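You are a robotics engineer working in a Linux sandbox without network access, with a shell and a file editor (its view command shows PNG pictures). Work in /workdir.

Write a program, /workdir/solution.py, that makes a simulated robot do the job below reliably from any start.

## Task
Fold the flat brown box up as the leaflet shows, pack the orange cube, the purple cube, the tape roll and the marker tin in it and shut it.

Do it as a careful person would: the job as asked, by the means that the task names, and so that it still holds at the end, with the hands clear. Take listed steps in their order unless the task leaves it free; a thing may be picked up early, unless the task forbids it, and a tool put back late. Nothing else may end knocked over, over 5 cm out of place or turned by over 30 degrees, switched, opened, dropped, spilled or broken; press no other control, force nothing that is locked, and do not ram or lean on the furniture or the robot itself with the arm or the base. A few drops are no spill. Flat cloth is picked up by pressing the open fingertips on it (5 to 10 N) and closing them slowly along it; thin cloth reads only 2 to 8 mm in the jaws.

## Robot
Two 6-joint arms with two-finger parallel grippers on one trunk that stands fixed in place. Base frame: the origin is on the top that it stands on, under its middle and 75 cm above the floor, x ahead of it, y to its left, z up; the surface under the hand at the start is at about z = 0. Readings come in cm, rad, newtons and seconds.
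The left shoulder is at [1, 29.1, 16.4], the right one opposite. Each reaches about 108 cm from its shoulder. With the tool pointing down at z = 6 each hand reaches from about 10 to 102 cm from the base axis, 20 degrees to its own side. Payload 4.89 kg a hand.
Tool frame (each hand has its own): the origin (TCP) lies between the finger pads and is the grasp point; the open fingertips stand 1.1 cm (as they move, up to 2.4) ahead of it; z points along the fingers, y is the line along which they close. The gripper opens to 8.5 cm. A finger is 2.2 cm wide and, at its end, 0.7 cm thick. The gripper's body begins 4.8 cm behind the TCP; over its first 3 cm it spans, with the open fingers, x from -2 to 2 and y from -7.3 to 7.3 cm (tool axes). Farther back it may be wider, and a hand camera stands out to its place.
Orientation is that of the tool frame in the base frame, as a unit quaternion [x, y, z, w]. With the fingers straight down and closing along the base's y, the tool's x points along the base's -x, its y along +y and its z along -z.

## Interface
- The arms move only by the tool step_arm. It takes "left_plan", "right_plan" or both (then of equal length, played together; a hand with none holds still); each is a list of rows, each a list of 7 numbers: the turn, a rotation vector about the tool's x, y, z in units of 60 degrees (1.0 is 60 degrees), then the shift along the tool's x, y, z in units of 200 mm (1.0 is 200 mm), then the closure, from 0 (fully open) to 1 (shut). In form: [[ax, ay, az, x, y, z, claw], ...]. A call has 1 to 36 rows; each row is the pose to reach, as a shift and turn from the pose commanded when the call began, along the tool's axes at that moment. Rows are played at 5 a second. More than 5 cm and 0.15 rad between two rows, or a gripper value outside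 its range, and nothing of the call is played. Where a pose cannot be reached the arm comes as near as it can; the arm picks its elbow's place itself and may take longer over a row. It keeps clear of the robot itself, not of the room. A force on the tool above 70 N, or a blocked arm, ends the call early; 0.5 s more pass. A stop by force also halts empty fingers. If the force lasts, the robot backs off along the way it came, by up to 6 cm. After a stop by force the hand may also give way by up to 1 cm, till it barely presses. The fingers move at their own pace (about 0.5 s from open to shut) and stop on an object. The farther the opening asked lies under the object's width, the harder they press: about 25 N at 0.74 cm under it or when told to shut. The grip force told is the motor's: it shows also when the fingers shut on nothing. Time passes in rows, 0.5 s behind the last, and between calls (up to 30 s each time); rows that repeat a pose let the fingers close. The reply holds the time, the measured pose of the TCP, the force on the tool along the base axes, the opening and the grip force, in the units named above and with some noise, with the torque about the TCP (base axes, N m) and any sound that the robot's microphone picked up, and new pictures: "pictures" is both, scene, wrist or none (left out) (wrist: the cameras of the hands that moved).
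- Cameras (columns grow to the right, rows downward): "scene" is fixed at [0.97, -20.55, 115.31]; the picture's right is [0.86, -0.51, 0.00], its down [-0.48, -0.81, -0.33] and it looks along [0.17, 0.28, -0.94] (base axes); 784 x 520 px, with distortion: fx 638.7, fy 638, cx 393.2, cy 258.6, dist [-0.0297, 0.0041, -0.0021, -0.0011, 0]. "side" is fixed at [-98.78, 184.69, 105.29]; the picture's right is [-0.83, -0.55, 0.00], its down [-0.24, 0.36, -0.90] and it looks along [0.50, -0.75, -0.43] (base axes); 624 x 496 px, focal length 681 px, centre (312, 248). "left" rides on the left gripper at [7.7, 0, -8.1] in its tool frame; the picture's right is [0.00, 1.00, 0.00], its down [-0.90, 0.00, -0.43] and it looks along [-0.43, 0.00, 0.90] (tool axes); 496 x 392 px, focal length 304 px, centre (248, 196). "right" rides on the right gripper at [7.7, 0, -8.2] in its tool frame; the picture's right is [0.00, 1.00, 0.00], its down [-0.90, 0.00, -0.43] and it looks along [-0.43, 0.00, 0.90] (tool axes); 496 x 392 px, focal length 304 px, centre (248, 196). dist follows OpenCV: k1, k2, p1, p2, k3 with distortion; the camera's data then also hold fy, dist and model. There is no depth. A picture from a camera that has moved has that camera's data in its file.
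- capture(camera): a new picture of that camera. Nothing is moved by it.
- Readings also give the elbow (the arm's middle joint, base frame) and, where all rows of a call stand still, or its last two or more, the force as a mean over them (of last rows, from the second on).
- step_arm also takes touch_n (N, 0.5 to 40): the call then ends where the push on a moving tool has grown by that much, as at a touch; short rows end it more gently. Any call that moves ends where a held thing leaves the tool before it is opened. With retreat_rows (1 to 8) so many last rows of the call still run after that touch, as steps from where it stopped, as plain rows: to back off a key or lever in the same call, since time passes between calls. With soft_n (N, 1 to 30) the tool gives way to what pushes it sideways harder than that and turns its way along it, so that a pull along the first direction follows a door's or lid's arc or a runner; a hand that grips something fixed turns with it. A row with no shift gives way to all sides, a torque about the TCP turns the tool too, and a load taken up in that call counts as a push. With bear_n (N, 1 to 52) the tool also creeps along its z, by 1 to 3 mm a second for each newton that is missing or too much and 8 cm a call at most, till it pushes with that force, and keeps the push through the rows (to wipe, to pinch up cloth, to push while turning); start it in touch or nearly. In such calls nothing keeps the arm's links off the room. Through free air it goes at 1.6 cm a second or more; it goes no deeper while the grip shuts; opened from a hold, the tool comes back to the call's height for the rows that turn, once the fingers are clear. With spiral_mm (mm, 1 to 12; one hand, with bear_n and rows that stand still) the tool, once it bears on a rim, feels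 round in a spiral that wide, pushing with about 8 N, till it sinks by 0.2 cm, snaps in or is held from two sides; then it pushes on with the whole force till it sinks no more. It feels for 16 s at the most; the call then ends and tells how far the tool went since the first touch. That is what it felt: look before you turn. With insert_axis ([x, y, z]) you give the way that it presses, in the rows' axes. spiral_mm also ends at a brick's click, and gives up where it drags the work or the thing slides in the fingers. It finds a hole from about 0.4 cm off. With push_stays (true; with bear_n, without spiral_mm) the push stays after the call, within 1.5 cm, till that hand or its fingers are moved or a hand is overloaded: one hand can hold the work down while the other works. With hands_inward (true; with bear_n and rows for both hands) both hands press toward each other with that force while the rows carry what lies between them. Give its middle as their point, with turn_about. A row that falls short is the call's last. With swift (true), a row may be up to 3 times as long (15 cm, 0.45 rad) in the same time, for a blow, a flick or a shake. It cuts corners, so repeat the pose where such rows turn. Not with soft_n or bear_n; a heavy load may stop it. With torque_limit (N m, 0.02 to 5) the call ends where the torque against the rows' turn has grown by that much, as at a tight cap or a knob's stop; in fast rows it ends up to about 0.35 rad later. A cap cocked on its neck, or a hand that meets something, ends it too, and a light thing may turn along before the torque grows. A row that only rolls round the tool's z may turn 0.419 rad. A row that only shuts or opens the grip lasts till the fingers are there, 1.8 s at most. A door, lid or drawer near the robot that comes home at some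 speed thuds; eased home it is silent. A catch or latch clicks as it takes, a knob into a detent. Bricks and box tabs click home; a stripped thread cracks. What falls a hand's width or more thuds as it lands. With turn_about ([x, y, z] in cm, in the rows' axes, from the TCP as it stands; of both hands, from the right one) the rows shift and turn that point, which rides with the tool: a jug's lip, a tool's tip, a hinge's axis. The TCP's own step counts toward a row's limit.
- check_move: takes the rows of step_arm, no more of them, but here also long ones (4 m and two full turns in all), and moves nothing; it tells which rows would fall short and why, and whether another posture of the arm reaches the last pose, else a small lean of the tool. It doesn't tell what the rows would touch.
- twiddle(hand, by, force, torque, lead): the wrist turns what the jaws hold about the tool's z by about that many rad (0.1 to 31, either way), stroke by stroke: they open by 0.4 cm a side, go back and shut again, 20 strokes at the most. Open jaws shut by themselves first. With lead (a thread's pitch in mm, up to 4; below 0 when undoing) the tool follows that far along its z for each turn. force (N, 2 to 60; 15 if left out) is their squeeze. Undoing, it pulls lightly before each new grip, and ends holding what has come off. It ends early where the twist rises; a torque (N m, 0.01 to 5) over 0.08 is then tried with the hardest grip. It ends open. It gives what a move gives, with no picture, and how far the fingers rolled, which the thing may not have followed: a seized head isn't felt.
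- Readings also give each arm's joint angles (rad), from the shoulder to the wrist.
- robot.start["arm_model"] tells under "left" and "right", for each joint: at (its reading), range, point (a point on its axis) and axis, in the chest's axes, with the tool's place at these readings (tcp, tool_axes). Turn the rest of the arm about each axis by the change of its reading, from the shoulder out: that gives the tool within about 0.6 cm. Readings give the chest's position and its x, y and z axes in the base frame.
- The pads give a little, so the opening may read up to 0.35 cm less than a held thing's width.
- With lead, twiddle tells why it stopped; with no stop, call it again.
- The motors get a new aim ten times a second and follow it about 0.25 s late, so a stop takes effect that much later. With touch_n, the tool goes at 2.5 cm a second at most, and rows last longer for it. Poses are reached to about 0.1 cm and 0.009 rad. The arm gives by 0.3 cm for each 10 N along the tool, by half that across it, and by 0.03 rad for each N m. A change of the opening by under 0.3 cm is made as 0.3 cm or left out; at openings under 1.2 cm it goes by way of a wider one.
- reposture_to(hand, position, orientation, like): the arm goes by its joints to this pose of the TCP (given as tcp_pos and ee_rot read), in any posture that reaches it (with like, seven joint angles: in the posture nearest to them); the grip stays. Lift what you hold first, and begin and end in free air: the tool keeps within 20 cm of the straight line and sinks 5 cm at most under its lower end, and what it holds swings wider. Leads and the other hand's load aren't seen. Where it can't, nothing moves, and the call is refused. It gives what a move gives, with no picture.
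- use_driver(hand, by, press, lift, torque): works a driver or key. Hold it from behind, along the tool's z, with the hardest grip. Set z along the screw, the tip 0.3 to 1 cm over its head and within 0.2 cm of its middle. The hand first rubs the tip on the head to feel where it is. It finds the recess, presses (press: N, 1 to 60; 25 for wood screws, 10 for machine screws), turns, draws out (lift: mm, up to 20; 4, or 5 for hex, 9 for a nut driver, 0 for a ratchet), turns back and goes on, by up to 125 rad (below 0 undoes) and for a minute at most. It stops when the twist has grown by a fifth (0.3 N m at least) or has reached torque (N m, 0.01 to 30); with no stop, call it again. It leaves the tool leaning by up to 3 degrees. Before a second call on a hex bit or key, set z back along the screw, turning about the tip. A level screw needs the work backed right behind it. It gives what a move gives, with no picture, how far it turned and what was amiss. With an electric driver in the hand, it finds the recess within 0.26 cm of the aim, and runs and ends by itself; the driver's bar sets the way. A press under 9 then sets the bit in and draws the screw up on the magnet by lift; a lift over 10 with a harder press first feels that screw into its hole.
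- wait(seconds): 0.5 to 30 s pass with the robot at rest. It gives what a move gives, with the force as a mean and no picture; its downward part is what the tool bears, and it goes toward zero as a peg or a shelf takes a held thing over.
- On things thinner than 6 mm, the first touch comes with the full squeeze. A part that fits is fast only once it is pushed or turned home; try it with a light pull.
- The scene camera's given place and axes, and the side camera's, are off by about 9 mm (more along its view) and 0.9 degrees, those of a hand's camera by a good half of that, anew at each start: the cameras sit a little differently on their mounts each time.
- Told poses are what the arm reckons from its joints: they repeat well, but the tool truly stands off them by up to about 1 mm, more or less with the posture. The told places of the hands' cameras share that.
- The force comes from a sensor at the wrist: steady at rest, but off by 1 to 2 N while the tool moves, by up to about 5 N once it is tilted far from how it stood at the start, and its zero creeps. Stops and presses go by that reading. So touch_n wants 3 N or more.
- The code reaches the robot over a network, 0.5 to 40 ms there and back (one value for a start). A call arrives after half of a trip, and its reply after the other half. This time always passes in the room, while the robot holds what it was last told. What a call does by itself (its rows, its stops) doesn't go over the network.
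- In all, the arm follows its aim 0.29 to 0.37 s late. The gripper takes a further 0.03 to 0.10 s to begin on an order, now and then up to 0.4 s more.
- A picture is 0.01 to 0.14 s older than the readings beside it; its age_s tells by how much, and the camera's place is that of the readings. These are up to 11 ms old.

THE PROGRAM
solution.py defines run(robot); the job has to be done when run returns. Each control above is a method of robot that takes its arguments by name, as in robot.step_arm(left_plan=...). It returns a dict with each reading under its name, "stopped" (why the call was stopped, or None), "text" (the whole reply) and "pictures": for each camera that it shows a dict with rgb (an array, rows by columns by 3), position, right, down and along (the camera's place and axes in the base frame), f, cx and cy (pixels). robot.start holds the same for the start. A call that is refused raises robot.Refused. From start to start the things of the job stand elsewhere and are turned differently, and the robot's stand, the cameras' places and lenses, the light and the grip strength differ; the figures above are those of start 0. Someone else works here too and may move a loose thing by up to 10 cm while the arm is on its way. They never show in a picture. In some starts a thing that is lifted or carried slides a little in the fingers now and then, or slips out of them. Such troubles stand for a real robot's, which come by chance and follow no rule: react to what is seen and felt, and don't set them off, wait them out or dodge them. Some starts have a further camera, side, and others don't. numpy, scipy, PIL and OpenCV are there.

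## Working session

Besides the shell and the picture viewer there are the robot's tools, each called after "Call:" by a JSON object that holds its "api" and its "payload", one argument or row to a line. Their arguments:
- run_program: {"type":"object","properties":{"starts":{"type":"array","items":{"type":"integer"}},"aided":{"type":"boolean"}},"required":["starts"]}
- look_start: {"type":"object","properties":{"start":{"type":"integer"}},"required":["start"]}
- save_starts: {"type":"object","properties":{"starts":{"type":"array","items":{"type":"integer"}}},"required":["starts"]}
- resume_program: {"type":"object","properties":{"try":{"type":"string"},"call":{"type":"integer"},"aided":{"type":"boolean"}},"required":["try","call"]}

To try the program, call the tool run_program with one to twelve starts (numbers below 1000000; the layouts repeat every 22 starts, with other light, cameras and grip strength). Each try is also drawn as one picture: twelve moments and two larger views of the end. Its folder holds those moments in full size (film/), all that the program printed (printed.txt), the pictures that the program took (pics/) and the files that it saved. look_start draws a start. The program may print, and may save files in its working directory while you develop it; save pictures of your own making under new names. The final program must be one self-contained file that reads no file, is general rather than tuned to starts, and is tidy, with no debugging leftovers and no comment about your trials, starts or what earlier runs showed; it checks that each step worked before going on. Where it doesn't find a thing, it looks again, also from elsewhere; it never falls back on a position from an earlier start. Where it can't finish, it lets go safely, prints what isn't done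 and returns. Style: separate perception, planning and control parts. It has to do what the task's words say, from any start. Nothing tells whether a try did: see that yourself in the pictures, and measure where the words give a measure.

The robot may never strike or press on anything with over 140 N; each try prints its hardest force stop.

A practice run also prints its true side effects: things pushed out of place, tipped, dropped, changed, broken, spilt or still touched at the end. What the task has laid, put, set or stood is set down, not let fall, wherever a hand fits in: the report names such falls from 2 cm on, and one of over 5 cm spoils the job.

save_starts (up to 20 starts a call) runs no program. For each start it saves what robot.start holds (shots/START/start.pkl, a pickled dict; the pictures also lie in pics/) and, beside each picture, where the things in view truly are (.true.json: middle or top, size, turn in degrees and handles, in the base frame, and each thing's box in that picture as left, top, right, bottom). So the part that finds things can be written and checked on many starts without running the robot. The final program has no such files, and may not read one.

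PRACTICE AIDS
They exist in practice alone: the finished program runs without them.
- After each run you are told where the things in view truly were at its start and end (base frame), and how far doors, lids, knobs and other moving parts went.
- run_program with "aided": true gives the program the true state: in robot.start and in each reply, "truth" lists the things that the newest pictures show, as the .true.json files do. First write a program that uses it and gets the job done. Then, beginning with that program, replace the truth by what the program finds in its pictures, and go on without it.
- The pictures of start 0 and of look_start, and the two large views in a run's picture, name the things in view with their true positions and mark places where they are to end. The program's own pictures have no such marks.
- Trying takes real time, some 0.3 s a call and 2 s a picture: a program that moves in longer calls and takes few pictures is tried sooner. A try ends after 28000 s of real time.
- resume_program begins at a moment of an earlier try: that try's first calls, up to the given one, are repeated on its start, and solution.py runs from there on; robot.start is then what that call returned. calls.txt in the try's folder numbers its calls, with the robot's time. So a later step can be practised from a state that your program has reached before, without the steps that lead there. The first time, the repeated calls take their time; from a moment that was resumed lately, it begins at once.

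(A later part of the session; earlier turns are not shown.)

```bash
cd /workdir && cat src/50_control.py src/55_eyes.py
```

```text
# ======================================================================================
# Control
# ======================================================================================
class Arms:
    """Moves the hands by poses in the base frame and keeps track of what they were told."""
    MAX_ROWS = 36

    def __init__(self, robot):
        self.robot, self.reply = robot, robot.start
        self.aim = {hand: self.pose(hand) for hand in HANDS}
        self.claw = {hand: round(claw_for(self.width(hand)), 1) for hand in HANDS}
        self.pressing = {hand: 0.0 for hand in HANDS}
        self.carrying = {hand: False for hand in HANDS}

    def pose(self, hand):
        return pose(self.reply[hand + "_tcp_pos"], Rotation.from_quat(self.reply[hand + "_ee_rot"]).as_matrix())

    def joints(self, hand):
        return np.delete(self.reply[hand + "_joint angles"], 2)

    def force(self, hand):
        return np.array(self.reply[hand + "_contact_force"])

    def width(self, hand):
        return self.reply[hand + "_grip_width"]

    def tip(self, hand):
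        return apply(self.pose(hand), [0, 0, tip_ahead(self.claw[hand])])

    def balls(self, hand):
        return balls_of(hand, self.joints(hand), claw_for(self.width(hand)))

    def squeeze(self, hand):
        return self.reply[hand + "_gripper_force"]

    def encode(self, hand, rows):
        moves = np.linalg.inv(self.aim[hand]) @ np.array([T for T, _ in rows])
        turns = Rotation.from_matrix(moves[:, :3, :3]).as_rotvec() / (np.pi / 3)
        return np.column_stack([turns, moves[:, :3, 3] / 20, [claw for _, claw in rows]]).tolist()

    def play(self, hand, rows, partner=(), **options):
        """Plays rows of (pose, claw), with as many `partner` rows for the other hand if they are given.
        Returns whether a touch that was asked for ended them."""
        hitches = 0
        while rows:
            turned = [gap(self.aim[hand], T)[1] > 2.8 for T, _ in rows[:self.MAX_ROWS]] + [True]
            part = rows[:turned.index(True)]
            plans = {hand + "_plan": self.encode(hand, part)}
            if partner:
                plans[other(hand) + "_plan"] = self.encode(other(hand), partner[-len(rows):][:len(part)])
            try:
                self.reply = self.robot.step_arm(**plans, **options)
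            except self.robot.Refused as refusal:
                raise Failed(f"a move was refused ({refusal})") from None
            stopped = self.reply["stopped"] or "out of reach" * ("out of reach" in self.reply["text"])
            if stopped and "as much as was asked" not in stopped: print("STOP", stopped, self.joints("left"), self.joints("right"))
            row = re.search(r"row (\d+)", stopped)
            done = min(int(row[1]), len(part)) if row else len(part)
            self.aim[hand], self.claw[hand] = part[done - 1]
            if partner:
                self.aim[other(hand)] = partner[done - 1 - len(rows)][0]
            self.pressing[hand], rows = options.get("bear_n", 0.0), rows[done:]
            if not stopped:
                continue
            self.aim[hand], hitches = self.pose(hand), hitches + 1
            if "as much as was asked" in stopped or ("touch_n" in options and "passed its limit" in stopped):
                return True
            if stopped == "out of reach":
                raise FellShort(f"the {hand} hand did not reach its pose")
            if "left the tool" not in stopped or self.carrying[hand] or hitches > 8:
                raise Failed(f"the {hand} hand's move ended early ({stopped})")
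            rows, partner = self.bridge(self.aim[hand], self.claw[hand], *part[done - 1], 2.0) + rows, ()
        return False

    @staticmethod
    def bridge(start, start_claw, goal, claw, step):
        """The rows of a straight line, at most `step` cm each."""
        distance, angle = gap(start, goal)
        count = int(max(distance / step, angle / min(0.13, 0.06 * step + 0.02))) + 1
        return [(blend(start, goal, k / count), float(start_claw + (claw - start_claw) * k / count))
                for k in range(1, count + 1)]

    def follow(self, hand, poses, claw=None, step=4.0, settle=0, **options):
        """Goes through poses in straight lines and stands for `settle` rows."""
        rows = [(self.aim[hand], self.claw[hand])]
        for target in zip(poses, np.broadcast_to(self.claw[hand] if claw is None else claw, len(poses))):
            rows += self.bridge(*rows[-1], *target, step)
        return self.play(hand, rows[1:] + rows[-1:] * settle, **options)

    def shift(self, hand, by, **options):
        return self.follow(hand, [shifted(self.aim[hand], by)], **options)

    def feel(self, hand, by, force=4.0, step=0.12):
        """Moves slowly until the hand touches something; returns whether it did."""
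        return self.shift(hand, by, step=step, touch_n=force)

    def grip(self, hand, claw):
        self.play(hand, [(self.aim[hand], claw)] * 3)

    def wait(self, seconds):
        self.reply = self.robot.wait(seconds=seconds)

    def press(self, hand, force):
        """Bears straight down on what is under the fingertips and keeps doing so while the other hand works.
        As the arm gives it also pushes sideways, so it then yields to that side."""
        options = dict(bear_n=force, push_stays=True, insert_axis=(-Z @ self.aim[hand][:3, :3]).tolist())
        self.play(hand, [(self.aim[hand], self.claw[hand])] * 10, **options)
        f0=self.force(hand); p0=self.pose(hand)[:3,3]
        self.play(hand, [(shifted(self.aim[hand], 0.02 * self.force(hand) * [1, 1, 0]), self.claw[hand])] * 4, **options)
        print('   press',f0,self.force(hand),self.pose(hand)[:3,3]-p0)
        self.aim[hand] = self.pose(hand)

    def withdraw(self, hand, by):
        """Moves off from a contact, then takes the measured pose as the aim."""
        sunk = -0.035 * self.pressing[hand] * Z
        self.aim[hand] = shifted(self.aim[hand], sunk)
        with suppress(FellShort):
            self.shift(hand, np.asarray(by) - sunk, step=2.0)
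        self.aim[hand] = self.pose(hand)

    def travel(self, scene, hand, goal, claw):
        """Takes a hand through free space to a pose, or to joint angles. Returns False if no way is free."""
        start, neighbour = self.joints(hand), self.balls(other(hand))
        end = goal if goal.ndim == 1 else joints_for(hand, goal)
        claws = {claw_for(self.width(hand))} if self.carrying[hand] else {self.claw[hand], claw}
        room_at = lambda q: np.min([clearance(scene, hand, q, c, neighbour) for c in claws], axis=0)
        way = find_route(room_at, start, end) if room_at(end) > 0 else None
        if way is None:
            return False
        dense = tcp_for(hand, np.concatenate([joint_line(a, b, 0.008) for a, b in zip(way, way[1:])]))
        self.aim[hand] = last = self.pose(hand)
        rows = []
        for k, T in enumerate(dense):
            distance, angle = gap(last, T)
            if distance > 3.0 or angle > 0.11 or k == len(dense) - 1:
                rows.append((T, claw))
                last = T
        try:
            self.play(hand, rows + rows[-1:])
        except FellShort:
            return False
        self.aim[hand] = self.pose(hand)
        return True


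# ======================================================================================
# Perception: keeping the scene up to date
# ======================================================================================
CARRIED = np.concatenate([ring(3.0, z, 8) for z in (-1.0, 3.0)])
TRAY_SOLID = np.concatenate([ring(TRAY_SIZE / 2, z, 24, True) for z in (0, 3.8)])


class Eyes:
    """Takes pictures with the hands' cameras and enters what they show into the scene."""

    def __init__(self, robot, arms, scene):
        self.robot, self.arms, self.scene = robot, arms, scene
        self.mounts, self.neutral = dict.fromkeys(HANDS, np.eye(4)), dict.fromkeys(HANDS)

    def look(self, hand):
        picture = self.robot.capture(camera=hand)["pictures"][hand]
        sight = Sight(hand, picture, self.mounts[hand], [self.arms.balls(each) for each in HANDS], self.neutral[hand])
        sight.hidden |= sight.shadow([apply(self.arms.pose(each), CARRIED) for each in HANDS if self.arms.carrying[each]])
        self.neutral[hand] = sight.neutral
        return sight

    def find_furniture(self, sights):
        """Finds the leaflet, the flat blank, the tray and the clutter; returns whether all were found.
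        The blank's known outline also shows how the cameras truly sit on their mounts."""
        scene = self.scene
        leaflet = find_pattern(sights, "leaflet", planar(44, 0, 0), (27, 48, 60), (1.5, 1.5, 5))
        outlines = [card_outline(sight, leaflet) for sight in sights]
        fit = max((fit_box(outlines, box, scene.angles, {}, loose_mounts=True)
                   for box in box_candidates(outlines, scene.angles, planar(25, 0, 0), (26, 50, 180), 4)), key=lambda fit: fit.overlap)
        print('   survey fit', round(fit.agreement, 2), round(fit.overlap, 2), fit.length)
        if leaflet is None or fit.agreement < 0.85 or fit.length < 200:
            return False
        self.mounts = {hand: self.mounts[hand] @ fit.mounts[hand] for hand in HANDS}
        for sight in sights:
            sight.pose = sight.pose @ fit.mounts[sight.hand]
        scene.box, scene.leaflet = fit.box, find_pattern(sights, "leaflet", leaflet, (2, 2, 5), (1, 1, 2.5))
        scene.tray = find_pattern(sights, "tray", planar(28, 0, 0), (30, 85, 90), (2, 2, 9))
        if scene.leaflet is None or scene.tray is None:
            return False
        scene.clutter = find_clutter(sights, [apply(leaflet, LEAFLET_SOLID), apply(scene.tray, TRAY_SOLID)]
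                                     + [apply(scene.box, slab) for slab in SLABS.values()])
        return True

    def find_box(self, sights, outcomes):
        """Finds where the box lies and which outcome, a set of crease angles, it shows. Creases that are
        far from that outcome are entered as they are seen. Returns whether the sights bear the result out."""
        scene, outlines = self.scene, [card_outline(sight, self.scene.leaflet) for sight in sights]
        watched = {name: 25.0 for outcome in outcomes for name in outcome if name != "rim"}
        shapes = [{**scene.angles, **outcome} for outcome in outcomes or [{}]]
        sound = lambda fit: fit.agreement > 0.75 and fit.overlap > 0.8 and fit.length > 35

        def best_fit(boxes):
            fits = [(fit_box(outlines, box, angles, {**slack(angles), **watched}), angles) for box in boxes for angles in shapes]
            return max(fits, key=lambda both: both[0].overlap - 0.0005 * departure(both[0].angles, both[1]))

        fit, angles = best_fit([scene.box])
        if not sound(fit) or fit.agreement < 0.85:
            fit, angles = best_fit([scene.box, *box_candidates(outlines, shapes[0], scene.box, (14, 14, 48), 3)])
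        print('   fit', round(fit.agreement, 2), round(fit.overlap, 2), fit.length, {n: round(fit.angles[n]) for n in watched})
        if sound(fit):
            scene.angles.update(angles, **{name: fit.angles[name] for name in watched if abs(fit.angles[name] - angles[name]) > 11})
            scene.box = fit_box(outlines, fit.box, scene.angles, slack(scene.angles)).box
        return sound(fit)

    def confirm_box(self, hands):
        """Refines the box's place from close by; returns False if it is not where it was thought to be."""
        scene = self.scene
        outlines = [card_outline(self.look(hand), scene.leaflet) for hand in hands]
        fit = fit_box(outlines, scene.box, scene.angles, slack(scene.angles), sway=0.2)
        distance, angle = gap(scene.box, fit.box)
        print('   confirm', round(fit.agreement, 2), round(fit.overlap, 2), fit.length, round(distance, 2), round(np.degrees(angle), 1))
        if fit.length < 12:
            return fit.overlap > 0.6
        if fit.agreement < 0.6 or distance + 15 * angle > 1.5:
            return False
        scene.box = fit.box
        return True

    def find_good(self, sights, name, near, span):
        """Looks for a good within `span` of a pose; returns whether it is there."""
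        scene, turns = self.scene, 45 * (GOODS[name].period == 90)
        found = find_pattern(sights, name, shifted(near, (GOODS_LEVEL - near[2, 3]) * Z), (span, span, turns), (0.6, 0.6, 10))
        if found is not None:
            scene.forget(name)
            inside = np.linalg.inv(scene.box) @ found
            if np.abs(inside[:2, 3]).max() < 9:
                scene.packed[name] = inside
            else:
                scene.goods[name] = found
        return found is not None


def slack(angles):
    """How far the creases that bear a raised panel may be off their reckoned angles."""
    return {name: 4.0 for name, panel in PANELS.items() if name != "rim" and (angles[name] or "ear" in name and angles[panel.parent])}


def departure(angles, expected):
    return max(abs(angles[name] - expected[name]) for name in PANELS)
```

```bash
cd /workdir && cat src/60_folder.py
```

```text
# ======================================================================================
# Control: getting the hands and the box into place
# ======================================================================================
PARKING = np.array([[pan, lift, elbow, lift + elbow, np.pi / 2, 0.0] for pan in np.arange(-1.8, 1.5, 0.2)
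                    for lift, elbow in ((-0.3, 1.75), (-0.5, 1.7), (0.1, 1.3))])


class Bench:
    """The two hands at the box. Points and orientations are given in the box's frame."""

    def __init__(self, arms, scene, eyes):
        self.arms, self.scene, self.eyes = arms, scene, eyes

    def tip(self, hand):
        return apply(np.linalg.inv(self.scene.box), self.arms.tip(hand))

    def direction(self, v):
        return self.scene.box[:3, :3] @ v

    def trace(self, hand, points, R, claw=1.0, finger=0, step=0.8, settle=0, **options):
        """Takes the fingertips through points."""
        claws = np.broadcast_to(claw, len(points))
        poses = [self.scene.box @ at_tip(p, R, c, finger) for p, c in zip(points, claws)]
        return self.arms.follow(hand, poses, claws, step, settle, **options)

    def release(self, hand):
        if self.arms.pressing[hand]:
            self.arms.withdraw(hand, 7 * Z)

    def step_aside(self, hand, busy, places=()):
        """Parks a hand clear of `busy`, the balls of the other arm's coming poses, and of the box's coming places."""
        arms = self.arms
        self.release(hand)
        parking = np.vstack([arms.joints(hand), PARKING])
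        parking[:, 5] = np.clip(parking[0, 5], -2.0, 2.0)
        balls = balls_of(hand, parking, arms.claw[hand])
        rooms = [ball_gaps(balls, GUARD, each, GUARD) for each in [*np.reshape(busy, (-1, len(RADII), 3)), arms.balls(other(hand))]]
        rooms += [clearance(replace(self.scene, box=box), hand, parking, arms.claw[hand]) for box in [self.scene.box, *places]]
        room, effort = np.min(rooms, 0), np.abs(parking - parking[0])[:, :3].sum(1)
        for i in np.argsort(effort - 2 * np.minimum(room, 4))[:6]:
            if room[i] > 0 and (i == 0 or arms.travel(self.scene, hand, parking[i], arms.claw[hand])):
                return
        raise Failed(f"the {hand} arm has no free way to step aside")

    def bring(self, hand, goal, claw, later=()):
        """Takes a hand to a pose in the base frame. The other arm makes room for it, and for `later` poses."""
        arms = self.arms
        self.release(hand)
        busy = balls_of(hand, joints_for(hand, np.array([goal, *later])), claw)
        crowded = ball_gaps(busy, GUARD, arms.balls(other(hand)), GUARD).min() < 1.0
        if not crowded and arms.travel(self.scene, hand, goal, claw):
            return
        self.step_aside(other(hand), busy)
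        if not arms.travel(self.scene, hand, goal, claw):
            self.step_aside(other(hand), balls_of(hand, joint_line(arms.joints(hand), joints_for(hand, goal), 0.3), claw))
            self.reach(hand, goal, claw)

    def reach(self, hand, goal, claw=1.0):
        """Takes a hand to a pose in the base frame while the other stays where it is."""
        if not self.arms.travel(self.scene, hand, goal, claw):
            raise Failed(f"the {hand} hand has no free way to its work")

    def bring_both(self, plan, claw):
        goals = {plan.hand: (self.scene.box @ plan.work[0], claw), other(plan.hand): (self.scene.box @ plan.helps[0][0], 1.0)}
        apart = lambda hand: ball_gaps(balls_of(hand, joints_for(hand, goals[hand][0]), 1.0), GUARD, self.arms.balls(other(hand)), GUARD)
        for first in sorted(HANDS, key=apart, reverse=True):
            self.bring(first, *goals[first])
            if self.arms.travel(self.scene, other(first), *goals[other(first)]):
                return
        raise Failed("the hands have no free way to their work")

    def back_off(self):
        """After a mishap: sets down what is carried, lets go of the box and lifts both hands."""
        arms = self.arms
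        for hand in HANDS:
            self.release(hand)
        for hand in HANDS:
            if arms.carrying[hand]:
                arms.carrying[hand] = False
                if arms.width(hand) > 1.5:
                    arms.feel(hand, -arms.tip(hand)[2] * Z, step=0.4)
            if arms.width(hand) > 0.12 and arms.squeeze(hand) > 3:
                arms.grip(hand, claw_for(arms.width(hand) + 2.0))
            if arms.tip(hand)[2] < 26:
                arms.withdraw(hand, 7 * Z)

    def view(self, points, distances, hands=HANDS, elsewhere=False):
        """Takes one hand's camera to where it has a good view of the points; returns that hand.
        If it is to look from `elsewhere`, the hand has to turn well away from how it stands."""
        arms = self.arms
        for hand in HANDS:
            self.release(hand)
        for attempt in range(3):
            views = []
            for hand in hands:
                found = plan_views(self.scene, hand, arms.joints(hand), arms.claw[hand], arms.balls(other(hand)), points, distances)
                views += [view for view in found if not elsewhere or gap(view[2], arms.pose(hand))[1] > 1.3][:3]
            for merit, hand, goal in sorted(views, key=lambda view: -view[0]):
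                if (merit > 0.5 or attempt == 2) and arms.travel(self.scene, hand, goal, arms.claw[hand]):
                    return hand
            nearest = sorted(HANDS, key=lambda hand: np.linalg.norm((arms.tip(hand) - points.mean(0))[:2]))[attempt == 0]
            with suppress(Failed):
                self.step_aside(nearest, [np.linspace(points.mean(0), points.mean(0) + 60 * Z, len(RADII))])
        raise Failed("no hand gets a view")

    def inspect(self, *outcomes):
        """Looks at the box, and updates where it lies and which of these sets of crease angles it shows."""
        angles, sights = self.scene.angles, []
        points = [box_points(angles)[::6]] + [apply(panel_frame(name, angles), edge_points(PANELS[name].outline, 1.5, 0))
                                              for outcome in outcomes[:1] for name in outcome]
        for attempt in range(4):
            hand = self.view(apply(self.scene.box, np.concatenate(points)), (34, 42, 50)[attempt // 2:], elsewhere=attempt > 0)
            sights = sights[-1:] + [self.eyes.look(hand)]
            if self.eyes.find_box(sights, outcomes):
                return
        raise Failed("the box is not seen as it should be")

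    def pin(self, hand, keys, force=40.0):
        """Presses the box down with the shut fingers, from the first key pose at the second."""
        target = self.scene.box @ keys[1]
        self.arms.follow(hand, [shifted(target, 0.8 * Z)], step=1.5)
        if not self.arms.feel(hand, -1.6 * Z):
            raise Failed("there is nothing to press on")
        self.arms.press(hand, force)
        print('   pin', self.tip(hand).round(1), keys[1][:3, 2].round(1), self.arms.force(hand))

    def slide(self, way):
        """Slides the box along a way, as far as one grip takes it."""
        arms, scene = self.arms, self.scene
        hand, keys, count, claw = plan_slide(scene, way)
        if hand is None:
            raise Failed("no hand can slide the box")
        poses = way[:count] @ keys[1]
        self.step_aside(other(hand), balls_of(hand, joints_for(hand, poses[::3]), claw), way[:count:3])
        self.bring(hand, scene.box @ keys[0], claw)
        if not self.eyes.confirm_box([hand]):
            return
        if claw:
            arms.follow(hand, [scene.box @ keys[1]], step=1.5)
            arms.follow(hand, [arms.aim[hand]] * 3, [claw_for(1.4), claw_for(0.9), 1.0], settle=1)
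            if arms.width(hand) < 0.12:
                arms.withdraw(hand, 7 * Z)
                raise Failed("the wall is not between the fingers")
            if arms.follow(hand, [*poses[2::2], poses[-1]], step=2.5, settle=1, touch_n=12.0):
                print('   BUMP', arms.force(hand))
                count = 1 + np.argmin([gap(T, arms.pose(hand))[0] + 15 * gap(T, arms.pose(hand))[1] for T in poses])
            arms.grip(hand, claw)
        else:
            self.drag(hand, way[:count], keys[1])
        scene.box = way[count - 1]
        arms.withdraw(hand, 7 * Z)

    def drag(self, hand, way, grip):
        """Drags the flat blank by friction; the fingers slip a little, so they go farther than it should."""
        arms = self.arms
        arms.follow(hand, [shifted(self.scene.box @ grip, 0.8 * Z)], step=1.5)
        if not arms.feel(hand, -1.6 * Z):
            raise Failed("there is nothing to press on")
        arms.shift(hand, -0.45 * Z, settle=2)
        sunk = (arms.aim[hand] - way[0] @ grip)[2, 3] * Z
        arms.follow(hand, shifted(way[1:] @ grip, sunk), step=1.5, settle=2)

    def tow(self, way, hand, hold):
        """Takes the box along a way by the lid that a hand holds."""
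        self.step_aside(other(hand), balls_of(hand, joints_for(hand, way[::3] @ hold), 1.0), way[::3])
        self.arms.follow(hand, way[1:] @ hold, step=1.2, settle=2)
        self.scene.box = way[-1]

    def make_room(self, strokes_for, holding=None):
        """Moves the box, if need be, to where one of the strokes has room. Returns the plan."""
        scene, goal = self.scene, None
        for _ in range(10):
            strokes, table = strokes_for(), Table(scene, holding)
            plans = [plan_stroke(scene, stroke) for stroke in strokes if table.room_at(scene.box[None], stroke.points)[0] > -0.3]
            plan = max(filter(None, plans), key=lambda plan: plan.score, default=None)
            if plan is not None and plan.score > 1.0:
                return plan
            table.explore()
            if goal is None or not np.isfinite(table.effort[goal[1]]):
                goal = table.best_of(strokes)
            if plan is not None and plan.room > 0.2 and plan.score > goal[2].score - 0.5:
                return plan
            print('  move to', table.place(goal[1])[:2, 3], yaw_of(table.place(goal[1])).round(), 'for', goal[2].stroke.name, round(goal[2].room, 1))
            if holding:
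                self.tow(table.way_to(goal[1]), *holding)
            else:
                self.slide(table.way_to(goal[1]))
                self.inspect()
        raise Failed("the box does not come to a place with room to work")

    def take_up(self, strokes_for, claw=1.0):
        """Makes room for one of the strokes and brings both hands there. Returns the plan."""
        for _ in range(4):
            plan = self.make_room(strokes_for)
            print('plan', plan.stroke.name, plan.hand, round(plan.room, 1), round(plan.score, 1), 'off', plan.offset, 'z', plan.work[0][:3, 2].round(1), 't', round(self.arms.reply['time_s']))
            self.bring_both(plan, claw)
            if self.eyes.confirm_box(HANDS):
                return plan
            self.inspect()
        raise Failed("the box does not stay where it was seen")


# ======================================================================================
# Control: the folds
# ======================================================================================
class Folder(Bench):
    """Carries out the planned strokes."""

    def find_edge(self, hand, R, edge, outward):
        """Feels for the table beside a flap's edge, then bears on the edge. Returns the fingertips' aim."""
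        arms, inward = self.arms, self.direction(-outward)
        if edge[2] > 1.3:
            self.trace(hand, [edge + 2.5 * outward - 0.9 * Z], R, step=2.0)
            return edge + FINGER * outward - 0.9 * Z
        self.trace(hand, [edge * [1, 1, 0] + 1.6 * outward + 0.6 * Z], R, step=2.0, settle=3)
        zero = arms.force(hand)
        on_table = arms.feel(hand, -1.2 * Z)
        if self.tip(hand)[2] > 0.26:
            raise Failed("the card's edge is not where it was seen")
        if edge[2] > 0.3 or not on_table:
            arms.shift(hand, (edge[2] - 0.25 - self.tip(hand)[2]) * Z)
        arms.feel(hand, 1.7 * inward, 6.0)
        arms.shift(hand, 0.1 * inward - 0.03 * Z, settle=2)
        while (self.tip(hand) - edge) @ outward > -0.3:
            push = arms.force(hand) - zero
            missing = 14.5 + push @ inward + 0.6 * max(push[2], 0)
            print('   edge', self.tip(hand).round(2), (self.scene.box[:3, :3].T @ push).round(1))
            if missing < 1.0:
                return apply(np.linalg.inv(self.scene.box) @ arms.aim[hand], [0, 0, tip_ahead(1.0)])
            arms.shift(hand, min(0.025 * missing + 0.03, 0.2) * inward, settle=2)
        raise Failed("the card's edge is not where it was seen")

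    def fold_flap(self, plan, hold):
        """Bears on a flap's edge, so that friction takes it along, folds it over and holds it while the crease sets."""
        hand, name, R = plan.hand, plan.stroke.name, plan.work[0][:3, :3]
        flap, peak, start = FLAPS[name], PEAKS[name.split()[-1]], max(self.scene.angles[name], 0.0)
        self.pin(other(hand), plan.helps[0], 50.0)
        edge = self.find_edge(hand, R, flap_point(flap, plan.offset, *flap.length * heading(start)[:2]), flap.outward)
        swept = [(flap.length - 0.45) * (heading(deg) - heading(start)) for deg in np.arange(start, 101, 5)]
        point = lambda deg: pressing_point(flap, plan.offset, deg)
        self.trace(hand, [edge + out * flap.outward + up * Z for out, up, _ in swept]
                   + [point(deg) for deg in np.linspace(100, peak, 7)], R)
        self.arms.wait(hold)
        self.eyes.check(self.scene, 'peak', hand)
        clear = flap_point(flap, plan.offset, 4.0 if name == "inner" else 3.0, flap.length - 1.0)
        self.trace(hand, [point(deg) for deg in (peak - 20, 100)] + [clear, clear + 5 * Z], R, step=1.5)
        self.scene.angles[name] = 0.55 * peak

    def fold_ear(self, plan):
        hand, name, R = plan.hand, plan.stroke.name, plan.work[0][:3, :3]
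        self.pin(other(hand), plan.helps[0])
        path = ear_path(name, self.scene.angles, R, 16)
        self.trace(hand, path[:1], R, step=2.0, settle=3)
        zero = self.arms.force(hand)
        self.trace(hand, path[1:], R)
        self.arms.wait(2.5)
        print('   ear push', np.linalg.norm(self.arms.force(hand) - zero).round(1))
        if np.linalg.norm(self.arms.force(hand) - zero) > 2.2:
            self.scene.angles[name] = 84
        self.eyes.check(self.scene, 'peak', hand)
        self.trace(hand, [*path[-2:7:-1], path[8] + 6 * Z], R, step=1.5)

    def raise_front(self, plan):
        """Bends the inner wall up, takes it between the fingers and pulls the front wall up by it."""
        hand, R = plan.hand, plan.work[0][:3, :3]
        self.fold_flap(plan, 0.5)
        self.arms.press(other(hand), 25.0)
        self.trace(hand, [(0, -16.2, 9), (0, -16.2, 2.3)], R, 0.25, step=2.0)
        self.trace(hand, [(0, -15.55, 2.3)], R, 1.0, step=0.15, settle=2)
        self.eyes.check(self.scene, 'pinched', hand)
        if self.arms.width(hand) < 0.12:
            raise Failed("the inner wall is not between the fingers")
        arc = [(0, -9.9 - 5.65 * cos, 2.3 + 5.65 * sin) for cos, sin, _ in map(heading, np.linspace(0, 91, 14))]
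        self.trace(hand, arc, R)
        self.arms.wait(2.0)
        self.trace(hand, [(0, -11.0, 7.8), (0, -12.5, 8), (0, -12.5, 13)], R, [1.0, 0.1, 0.1], step=1.0)
        self.scene.angles.update(front=47, inner=23)

    def roll_inner(self, plan):
        """Pushes the inner wall over the ears, pinches it to the front wall and presses its tabs home."""
        arms, hand, helper, x, R = self.arms, plan.hand, other(plan.hand), plan.offset, plan.work[0][:3, :3]
        self.pin(helper, plan.helps[0])
        self.trace(hand, [(x, -17, 7.5)], R, step=2.0)
        arc = [(x, -10.2 + 3.4 * sin - 0.5 * cos, 5.6 + 3.0 * cos + 0.3 * sin) for cos, sin, _ in map(heading, range(15, 96, 10))]
        self.trace(hand, [(x, -12, 8), (x, -10.7, 8.4), *arc], R)
        self.eyes.check(self.scene, 'arc', hand)
        inside, wide = int(np.sign(R[1, 1])), claw_for(5.0)
        self.trace(hand, [(x, -6.2, 6.3)] * 8, R, np.linspace(1, wide, 8), inside)
        self.trace(hand, [(x, -5.6, 4.0), (x, -5.6, 2.0)], R, wide, inside, step=0.4)
        self.eyes.check(self.scene, 'down', hand)
        pinch = lambda widths: self.trace(hand, [(x, -10.1 + max(w, 0.95) / 2, 2.0) for w in widths], R,
                                          [claw_for(w) for w in widths], step=0.2, settle=3)
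        pinch((3.5, 2.5, 1.8))
        self.eyes.check(self.scene, 'pinch', hand)
        self.release(helper)
        for width in (1.3, 1.0, 0.7, 0.0):
            pinch((width,))
        self.eyes.check(self.scene, 'pinched', hand)
        self.scene.angles.update(front=90, rim=90, inner=90)
        self.reach(helper, self.scene.box @ plan.helps[1][0])
        self.pin(helper, shifted(plan.helps[1], 0.3 * Z), 46.0)
        for _ in range(3):
            for width in (1.3, 1.0, 0.0):
                arms.grip(hand, claw_for(width))
            self.eyes.check(self.scene, 'ratchet', helper)
        arms.grip(hand, claw_for(3.0))
        self.release(helper)
        arms.withdraw(hand, 9 * Z)

    def ride(self, plan):
        """Bears on the lid's far edge with the inside of the rear finger and so swings the lid up and over.
        Returns the hand's orientation without the lean that the ride adds."""
        arms, hand, box = self.arms, plan.hand, self.scene.box
        points, leans = riding_way(self.scene.angles)
        R = turn(X, leans[0]) @ plan.work[0][:3, :3]
        poses = np.array([box @ riding_pose(R, point + plan.offset * X, lean) for point, lean in zip(points, leans)])
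        self.pin(other(hand), plan.helps[0])
        arms.follow(hand, [box @ plan.work[1]], step=2.0, settle=1)
        if not arms.feel(hand, -0.7 * Z):
            droop = np.interp(apply(box, points[0])[0], [TABLE_REAR - 20, TABLE_REAR - 9], [1.0, -0.05])
            arms.shift(hand, -droop * Z)
        arms.shift(hand, self.direction(-2.0 * Y), step=0.5, settle=1)
        t=arms.feel(hand, self.direction(-1.6 * Y), 5.0); print('   bears',t,box[:3,:3].T@(arms.aim[hand]-poses[0])[:3,3])
        fading = np.clip(1.5 - np.arange(len(poses)) / 10, 0, 1)[:, None]
        self.eyes.check(self.scene, 'on', hand)
        arms.follow(hand, shifted(poses, fading * ((arms.aim[hand] - poses[0])[:3, 3] + self.direction(-0.05 * Y))), step=1.5, settle=2)
        self.eyes.check(self.scene, 'ridden', hand)
        return R

    def take_lid(self, plan):
        """Squeezes the flap to the upright lid, which folds it. Returns the hand's orientation."""
        arms, hand, rest = self.arms, plan.hand, dict(self.scene.angles)
        R = self.ride(plan)
        self.scene.angles["lid"] = max(rest["lid"], 50 - rest["back"])
        arms.press(other(hand), 25.0)
        for deg, depth, lean, width in SQUEEZING:
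            goal = self.scene.box @ riding_pose(R, behind_lid(rest, deg, depth) + plan.offset * X, lean, width)
            arms.follow(hand, [goal], claw_for(width), step=0.4, settle=2)
            if arms.width(hand) > width + 0.7:
                raise Failed("the flap does not fold between the fingers")
        for _ in range(3):
            arms.grip(hand, 1.0)
            print('   grip', arms.width(hand), arms.squeeze(hand))
            if arms.squeeze(hand) > 12:
                break
            arms.grip(hand, claw_for(1.3))
        self.check_lid(hand)
        return R

    def check_lid(self, holder):
        if not 0.45 < self.arms.width(holder) < 1.6:
            raise Failed("the lid is not between the fingers")

    def fold_back_and_wings(self, plan):
        """Stands the back wall up by the lid, and keeps hold of the lid while the other hand folds its wings."""
        arms, scene, hand, hold = self.arms, self.scene, plan.hand, plan.work[-1]
        backs = np.arange(82, scene.angles["back"] * 1.3, -6)[::-1]
        R = self.take_lid(plan)
        try:
            arms.follow(hand, [scene.box @ raising_pose(R, plan.offset, back) for back in backs], step=0.7)
            arms.wait(8.0)
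            self.eyes.check(self.scene, 'back up', hand)
            arms.follow(hand, [scene.box @ raising_pose(R, plan.offset, 66), scene.box @ hold], step=0.7)
            scene.angles.update(HELD)
            self.release(other(hand))
            hold = shifted(hold, 0.5 * Z)
            arms.follow(hand, [scene.box @ hold], step=0.5)
            self.eyes.check(self.scene, 'held', hand)
            for _ in range(4):
                wings = [name for name in WINGS if scene.angles[name] < 70]
                if wings:
                    self.check_lid(hand)
                    self.fold_wing(self.make_room(lambda: [wing_stroke(name, scene.angles, hand, hold) for name in wings], (hand, hold)))
            arms.shift(hand, -0.8 * Z, step=0.3)
            arms.grip(hand, claw_for(3.0))
            arms.withdraw(hand, 6 * Z)
        finally:
            scene.angles.update(LET_GO)

    def fold_wing(self, plan):
        """Folds a wing of the held lid. The push twists the lid in its grip and pries that open,
        so the holding hand turns against it by as much as its opening tells."""
        arms, holder, name, keys = self.arms, plan.hand, plan.stroke.name, plan.helps[0]
        hand, sign, R = other(holder), SIGN[name.split()[0]], keys[0][:3, :3]
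        print('wing', name, round(plan.room, 1), round(plan.score, 1), 't', round(self.arms.reply['time_s']))
        grip, held, width, peak = self.tip(holder), arms.aim[holder], arms.width(holder), PEAKS["wing"]
        point, pivot, twist = lambda deg: wing_point(sign, R, grip, deg), arms.tip(holder), 0.0
        self.reach(hand, self.scene.box @ keys[0])
        self.check_lid(holder)
        self.trace(hand, [point(-25)], R, step=1.5, settle=2)
        zero, stages = arms.force(hand), (-25, 10, 22, 33, 44, 56, 72, 90, peak)
        for start, end in zip(stages, stages[1:]):
            shares = np.minimum(np.arange(1, (end - start) // 6 + 4) / ((end - start) // 6 + 1), 1)
            pried = np.degrees(np.clip(arms.width(holder) - width, 0, 0.7) / 2.2)
            wanted = (pried + 4.0) * np.interp(end, [0, 30, 56, 90], [0, 1, 1, 0])
            arms.play(hand, [(self.scene.box @ at_tip(point(start + share * (end - start)), R), 1.0) for share in shares],
                      [(hinge(pivot, Z, sign * (twist + share * (wanted - twist))) @ held, 1.0) for share in shares])
            twist = wanted
            print('      ', end, round(twist, 1), arms.width(holder), end='')
        arms.follow(holder, [held], step=0.5)
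        arms.wait(5.0)
        self.eyes.check(self.scene, 'wing', hand); print('   wing push', np.linalg.norm(arms.force(hand) - zero).round(1))
        if np.linalg.norm(arms.force(hand) - zero) > 2.5:
            self.scene.angles[name] = 86
        self.trace(hand, [*map(point, range(peak - 15, 70, -15)), point(75) + [3 * sign, -3, 2]], R, step=1.5)

    def shut(self, plan):
        """Pushes the lid up and over from behind, and presses it in."""
        arms, hand, x, R, angles = self.arms, plan.hand, plan.offset, plan.work[0][:3, :3], self.scene.angles
        arms.follow(other(hand), [self.scene.box @ plan.helps[0][1]], step=1.5)
        arms.follow(hand, [self.scene.box @ plan.work[1]], step=2.0)
        way = lambda *stages: [shutting_point(R, x, *stage) for a, b in zip(stages, stages[1:]) for stage in np.linspace(a, b, 5)[1:]]
        self.trace(hand, way((angles["back"] - 15, angles["lid"], 14), *SHUTTING[:3]), R, step=1.5)
        self.eyes.check(self.scene, 'low', hand)
        jammed = self.trace(hand, way(*SHUTTING[2:4]), R, touch_n=12)
        self.eyes.check(self.scene, 'up', hand)
        jammed = jammed or self.trace(hand, way(*SHUTTING[3:5]), R, touch_n=12)
        self.eyes.check(self.scene, 'half', hand)
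        if jammed or self.trace(hand, way(*SHUTTING[4:]), R, touch_n=12):
            raise Failed("the lid is caught")
        arms.wait(4.0)
        self.eyes.check(self.scene, 'shut', hand)
        arms.withdraw(hand, 7 * Z)
        arms.withdraw(other(hand), self.direction([0, -2, 7]))


# ======================================================================================
# Control: the packing
# ======================================================================================
class Packer(Bench):
    """Carries the goods into the box."""

    def take(self, plan):
        """Takes a good up where it is seen from just above."""
        arms, scene, hand, name = self.arms, self.scene, plan.hand, plan.stroke.name
        width, planned = GOODS[name].width, scene.goods[name]
        self.bring(hand, plan.offset[0], claw_for(width + 2.5), scene.box @ plan.work)
        if not self.eyes.find_good([self.eyes.look(hand)], name, planned, 1.5) or gap(planned, scene.goods[name])[1] > 0.3:
            raise Failed(f"the {name} is no longer where it was seen")
        grasp = scene.goods[name] @ np.linalg.inv(planned) @ plan.offset[1]
        arms.follow(hand, [shifted(grasp, 4.5 * Z)], step=1.5)
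        if arms.follow(hand, [grasp], step=0.45, settle=1, touch_n=6.0):
            raise Failed(f"the fingers do not pass the {name}")
        arms.grip(hand, 1.0)
        print('   took', name, arms.width(hand), arms.squeeze(hand), arms.force(hand))
        if abs(arms.width(hand) - width) > 0.7:
            arms.grip(hand, claw_for(width + 2.5))
            raise Failed(f"the {name} is not between the fingers")
        scene.forget(name)
        arms.carrying[hand] = True
        arms.shift(hand, 9 * Z, step=1.5)

    def put(self, plan):
        """Sets the held good down in the box."""
        arms, scene, hand, name = self.arms, self.scene, plan.hand, plan.stroke.name
        width = GOODS[name].width
        self.bring(hand, scene.box @ plan.work[0], 1.0)
        if not self.eyes.confirm_box([hand]):
            self.inspect()
            self.bring(hand, scene.box @ plan.work[0], 1.0)
        if abs(arms.width(hand) - width) > 0.7:
            raise Failed(f"the {name} slipped out of the fingers")
        arms.follow(hand, [scene.box @ shifted(plan.work[1], 2.0 * Z)], step=1.5, settle=1)
        arms.feel(hand, -2.6 * Z, 4.0, 0.2)
        print('   put', name, self.tip(hand), arms.width(hand), arms.force(hand))
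        arms.carrying[hand] = False
        arms.grip(hand, claw_for(width + 1.2))
        spot = planar(*arms.tip(hand)[:2], 0)
        arms.withdraw(hand, 9 * Z)
        if not self.eyes.find_good([self.eyes.look(hand)], name, spot, 5):
            raise Failed(f"the {name} is not where it was set down")

    def search(self, name, near):
        """Looks for a good near a pose, then in the box and on the tray, then all over the table."""
        self.scene.forget(name)
        wide = [planar(x, y, 0) for y in (0, -30, 30, -60, 60) for x in (15, 42)]
        for k, place in enumerate([near, self.scene.box, self.scene.tray, near, *wide]):
            with suppress(Failed):
                hand = self.view(apply(place, ring(11.0, 2.0, 12)), (28, 36), elsewhere=k == 3)
                if self.eyes.find_good([self.eyes.look(hand)], name, place, 20):
                    return
        raise Failed(f"the {name} is nowhere to be seen")

    def count_goods(self):
        """Makes sure that all goods lie in the box."""
        sight = self.eyes.look(self.view(apply(self.scene.box, ring(9.0, 2.0, 12, True)), (28, 36)))
        for name in [name for name in GOODS if not self.eyes.find_good([sight], name, self.scene.box, 11)]:
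            self.search(name, self.scene.box)
```

```bash
cd /workdir && cat src/70_job.py dev/dbg.py
```

```text
# ======================================================================================
# The job
# ======================================================================================
# Two rounds of survey poses for the left hand: x, y, the camera's side, and the wrist's lean toward the robot.
SURVEYS = [[(30, 25, 0, 0), (38, 30, 180, 10), (28, 48, 90, 0), (26, 62, 90, 0), (30, 60, 0, 0), (24, 22, 270, 0)],
           [(30, 15, 45, 0), (34, 18, 180, 15), (36, 35, 0, 0), (40, 55, 180, 5), (22, 72, 0, 0), (30, 45, 270, 0)]]
SURVEY_HEIGHT = 42.0

# For each stroke, the crease angles that it should leave, then those that it leaves when it goes wrong halfway.
OUTCOMES = {"right side": [{"right side": 84}], "left side": [{"left side": 84}],
            "inner": [{"front": 47, "rim": 2, "inner": 23}, {"front": 0, "rim": 2, "inner": 65}],
            "roll": [{"front": 90, "rim": 90, "inner": 90}, {"front": 60, "rim": 30, "inner": 70}],
            "flap": [{"flap": 60}],
            "lid": [{**LET_GO, "right wing": right, "left wing": left} for right, left in product((86, 0), repeat=2)]
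            + [{"back": 0, "lid": 50}],
            "shut": [{"back": 90, "lid": 90}, {"back": 70, "lid": 50}]}


class Job(Folder, Packer):
    """The steps of the job, each checked and repeated if it did not work."""

    def survey(self):
        """Looks over the table and finds the things of the job."""
        arms, scene, eyes = self.arms, self.scene, self.eyes
        for hand in HANDS:
            arms.shift(hand, (SURVEY_HEIGHT + 2 - arms.pose(hand)[2, 3]) * Z)
        for spots in SURVEYS:
            sights = []
            for hand, (x, y, facing, lean) in product(HANDS, spots):
                side = -MIRROR[hand]
                if arms.travel(scene, hand, pose((x, side * y, SURVEY_HEIGHT), upright(side * facing, lean, 180)), 0.0):
                    sights.append(eyes.look(hand))
            if eyes.find_furniture(sights):
                break
        else:
            raise Failed("the flat box, its leaflet and the tray were not all found")
        unseen = [name for name in GOODS if not eyes.find_good(sights, name, scene.tray, 16)]
        for name in unseen:
            self.search(name, scene.tray)
        blank = apply(scene.box, box_points(scene.angles)[::4])
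        for hand, again in product(HANDS, (False, True)):
            with suppress(Failed):
                sights.append(eyes.look(self.view(blank, (34, 40), [hand], again)))
        if not eyes.find_furniture(sights):
            self.inspect()

    def work(self, todo, stroke_for, act, claw=1.0):
        """Makes strokes, and looks at what each did, until `todo` names none."""
        angles, trouble = self.scene.angles, "it does not stay folded"
        for _ in range(len(todo()) + 3):
            before, name = dict(angles), todo()[0]
            try:
                plan = self.take_up(lambda: [stroke_for(each, angles) for each in todo()], claw)
                name = plan.stroke.name
                act(plan)
            except Failed as error:
                trouble = error
                print('RETRY', error)
                self.back_off()
            outcomes = OUTCOMES.get(name, [])
            self.inspect(*outcomes, *[{key: before[key] for key in outcome} for outcome in outcomes[:1]])
            if not todo():
                return
        raise Failed(f"{name}: {trouble}")

    def unfolded(self, names, least=70):
        return [name for name in names if self.scene.angles[name] < least]

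    def fold_body(self):
        self.work(lambda: self.unfolded(SIDES), flap_stroke, lambda plan: self.fold_flap(plan, 6.0))
        self.work(lambda: self.unfolded(EARS), ear_stroke, self.fold_ear)
        self.work(lambda: ["inner"] * len(self.unfolded(["front"], 30)), flap_stroke, self.raise_front)
        self.work(lambda: ["roll"] * bool(self.unfolded(["front", "rim"], 80)), roll_stroke, self.roll_inner)

    def fold_lid(self):
        self.work(lambda: self.unfolded(["flap"], 40), flap_stroke, lambda plan: self.fold_flap(plan, 3.0))
        self.work(lambda: ["lid"] * bool(self.unfolded(WINGS)), lid_stroke, self.fold_back_and_wings, claw_for(RIDING_WIDTH))

    def pack(self):
        scene = self.scene
        for _ in range(12):
            if not scene.goods:
                self.count_goods()
            if not scene.goods:
                break
            name = next(name for name in GOODS if name in scene.goods)
            near = scene.goods[name]
            try:
                plan = self.make_room(lambda: [pack_stroke(scene, name)])
                print('pack', name, plan.hand, round(plan.room, 1), round(plan.score, 1), 't', round(self.arms.reply['time_s']))
                self.take(plan)
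                self.put(plan)
            except Failed as error:
                print('RETRY', error)
                near = next((self.arms.pose(hand) for hand in HANDS if self.arms.carrying[hand]), near)
                self.back_off()
                self.search(name, planar(*near[:2, 3], 0))
        if len(scene.packed) < len(GOODS):
            raise Failed("not in the box: " + ", ".join(name for name in GOODS if name not in scene.packed))

    def close(self):
        self.work(lambda: ["shut"] * bool(self.unfolded(["back", "lid"], 80)), shut_stroke, self.shut)


def run(robot):
    arms, scene = Arms(robot), Scene()
    job = Job(arms, scene, Eyes(robot, arms, scene))
    steps = [("find the things", job.survey), ("fold the box's walls", job.fold_body), ("fold its lid", job.fold_lid),
             ("pack the goods", job.pack), ("shut the box", job.close)]
    for done, (_, step) in enumerate(steps):
        try:
            step()
        except Failed as error:
            with suppress(Failed):
                job.back_off()
            print(f"Stopped, because {error}. Not done:", "; ".join(name for name, _ in steps[done:]))
            return
    print("The box is folded, packed and shut.")


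# ---- development harness ----
import pickle,time
np.set_printoptions(precision=2,suppress=True,linewidth=200)
NAMES={'front wall':'front','wall top':'rim','inner wall':'inner','back wall':'back','lid flap':'flap','right lid wing':'right wing','left lid wing':'left wing'}
def short(n): return n.replace('right ','R').replace('left ','L').replace('front ear','FE').replace('back ear','BE')
class Spy:
    def __init__(s,robot): s.r=robot; s.start=robot.start; s.Refused=robot.Refused; s.last=None; s.n=0; s.keys=set(robot.start)
    def __getattr__(s,name):
        def call(**k):
            r=getattr(s.r,name)(**k); s.n+=1; s.last=r
            for key in r:
                if key not in s.keys and not re.search('mean force|still pressing|joints allow|truth|stopped|picture',key): print('   KEY',s.n,key,r[key])
            for line in r['text'].split('\n'):
                if re.search('click|thud|sound|heard|crack',line): print('   SOUND',s.n,line[:200])
            return r
        return call
LOG=[]; LAST={}
def report(eyes,tag):
    seen={}; sc=eyes.scene
    for t in eyes.robot.last.get('truth') or []:
        n=t['name']
        if n=='flat brown box' and sc.box is not None:
            d=np.linalg.inv(planar(*t['centre'][:2],t['yaw']))@sc.box; seen['err']=(round(float(d[0,3]),1),round(float(d[1,3]),1),round(float(yaw_of(d))),t['tilt'])
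        elif n.startswith('flat brown') and 'now' in t: seen[short(NAMES.get(n[15:],n[15:]))]=t['now']
    ch={k:v for k,v in seen.items() if type(v)==tuple or abs(v-LAST.get(k,0))>1.5}; LAST.update(ch)
    if ch: print('      T',tag,' '.join(f'{k}={v}' for k,v in sorted(ch.items())))
def spied(name):
    f=getattr(Eyes,name)
    def g(s,*a,**k):
        out=f(s,*a,**k); sc=s.scene
        if name=='look':
            p=dict(s.robot.last['pictures'][a[0]]); p['rgb']=cv2.imencode('.jpg',p['rgb'],[cv2.IMWRITE_JPEG_QUALITY,97,cv2.IMWRITE_JPEG_SAMPLING_FACTOR,cv2.IMWRITE_JPEG_SAMPLING_FACTOR_444])[1]
            import sys; LOG.append(dict(tag=sys._getframe(1).f_code.co_name,call=s.robot.n,hand=a[0],pic=p,truth=s.robot.last.get('truth'),box=sc.box,angles=dict(sc.angles),leaflet=sc.leaflet,tray=sc.tray,goods=dict(sc.goods),packed=dict(sc.packed),mounts=dict(s.mounts),neutral=dict(s.neutral),clutter=sc.clutter.distances<0,carrying=dict(s.arms.carrying),reply={k:v for k,v in s.arms.reply.items() if k not in('pictures','text','truth','arm_model')},claw=dict(s.arms.claw)))
        else:
            if name!='confirm_box' or not out: print('     =',name,out,'call',s.robot.n,'log',len(LOG)-1,sc.box is not None and (sc.box[:2,3].round(1).tolist(),round(yaw_of(sc.box))))
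            report(s,name)
        return out
    setattr(Eyes,name,g)
for _n in ('look','find_box','confirm_box','find_furniture'): spied(_n)
def check(s,sc,tag='',h=None):
    box=sc.box; print('  ',tag,apply(np.linalg.inv(box),s.arms.tip(h)).round(1),'F',(box[:3,:3].T@s.arms.force(h)).round(1),'w',s.arms.width(h),'call',s.robot.n)
    if 'truth' in s.robot.start and tag in CHECKS: s.look(h); report(s,tag)
CHECKS=('ratchet','ridden','back up','held','wing','shut','on')
Eyes.check=check
_run=run
def run(robot):
    t0=time.time()
    try: _run(Spy(robot))
    finally: pickle.dump(LOG,open('log.pkl','wb')); print('real',time.time()-t0)
```

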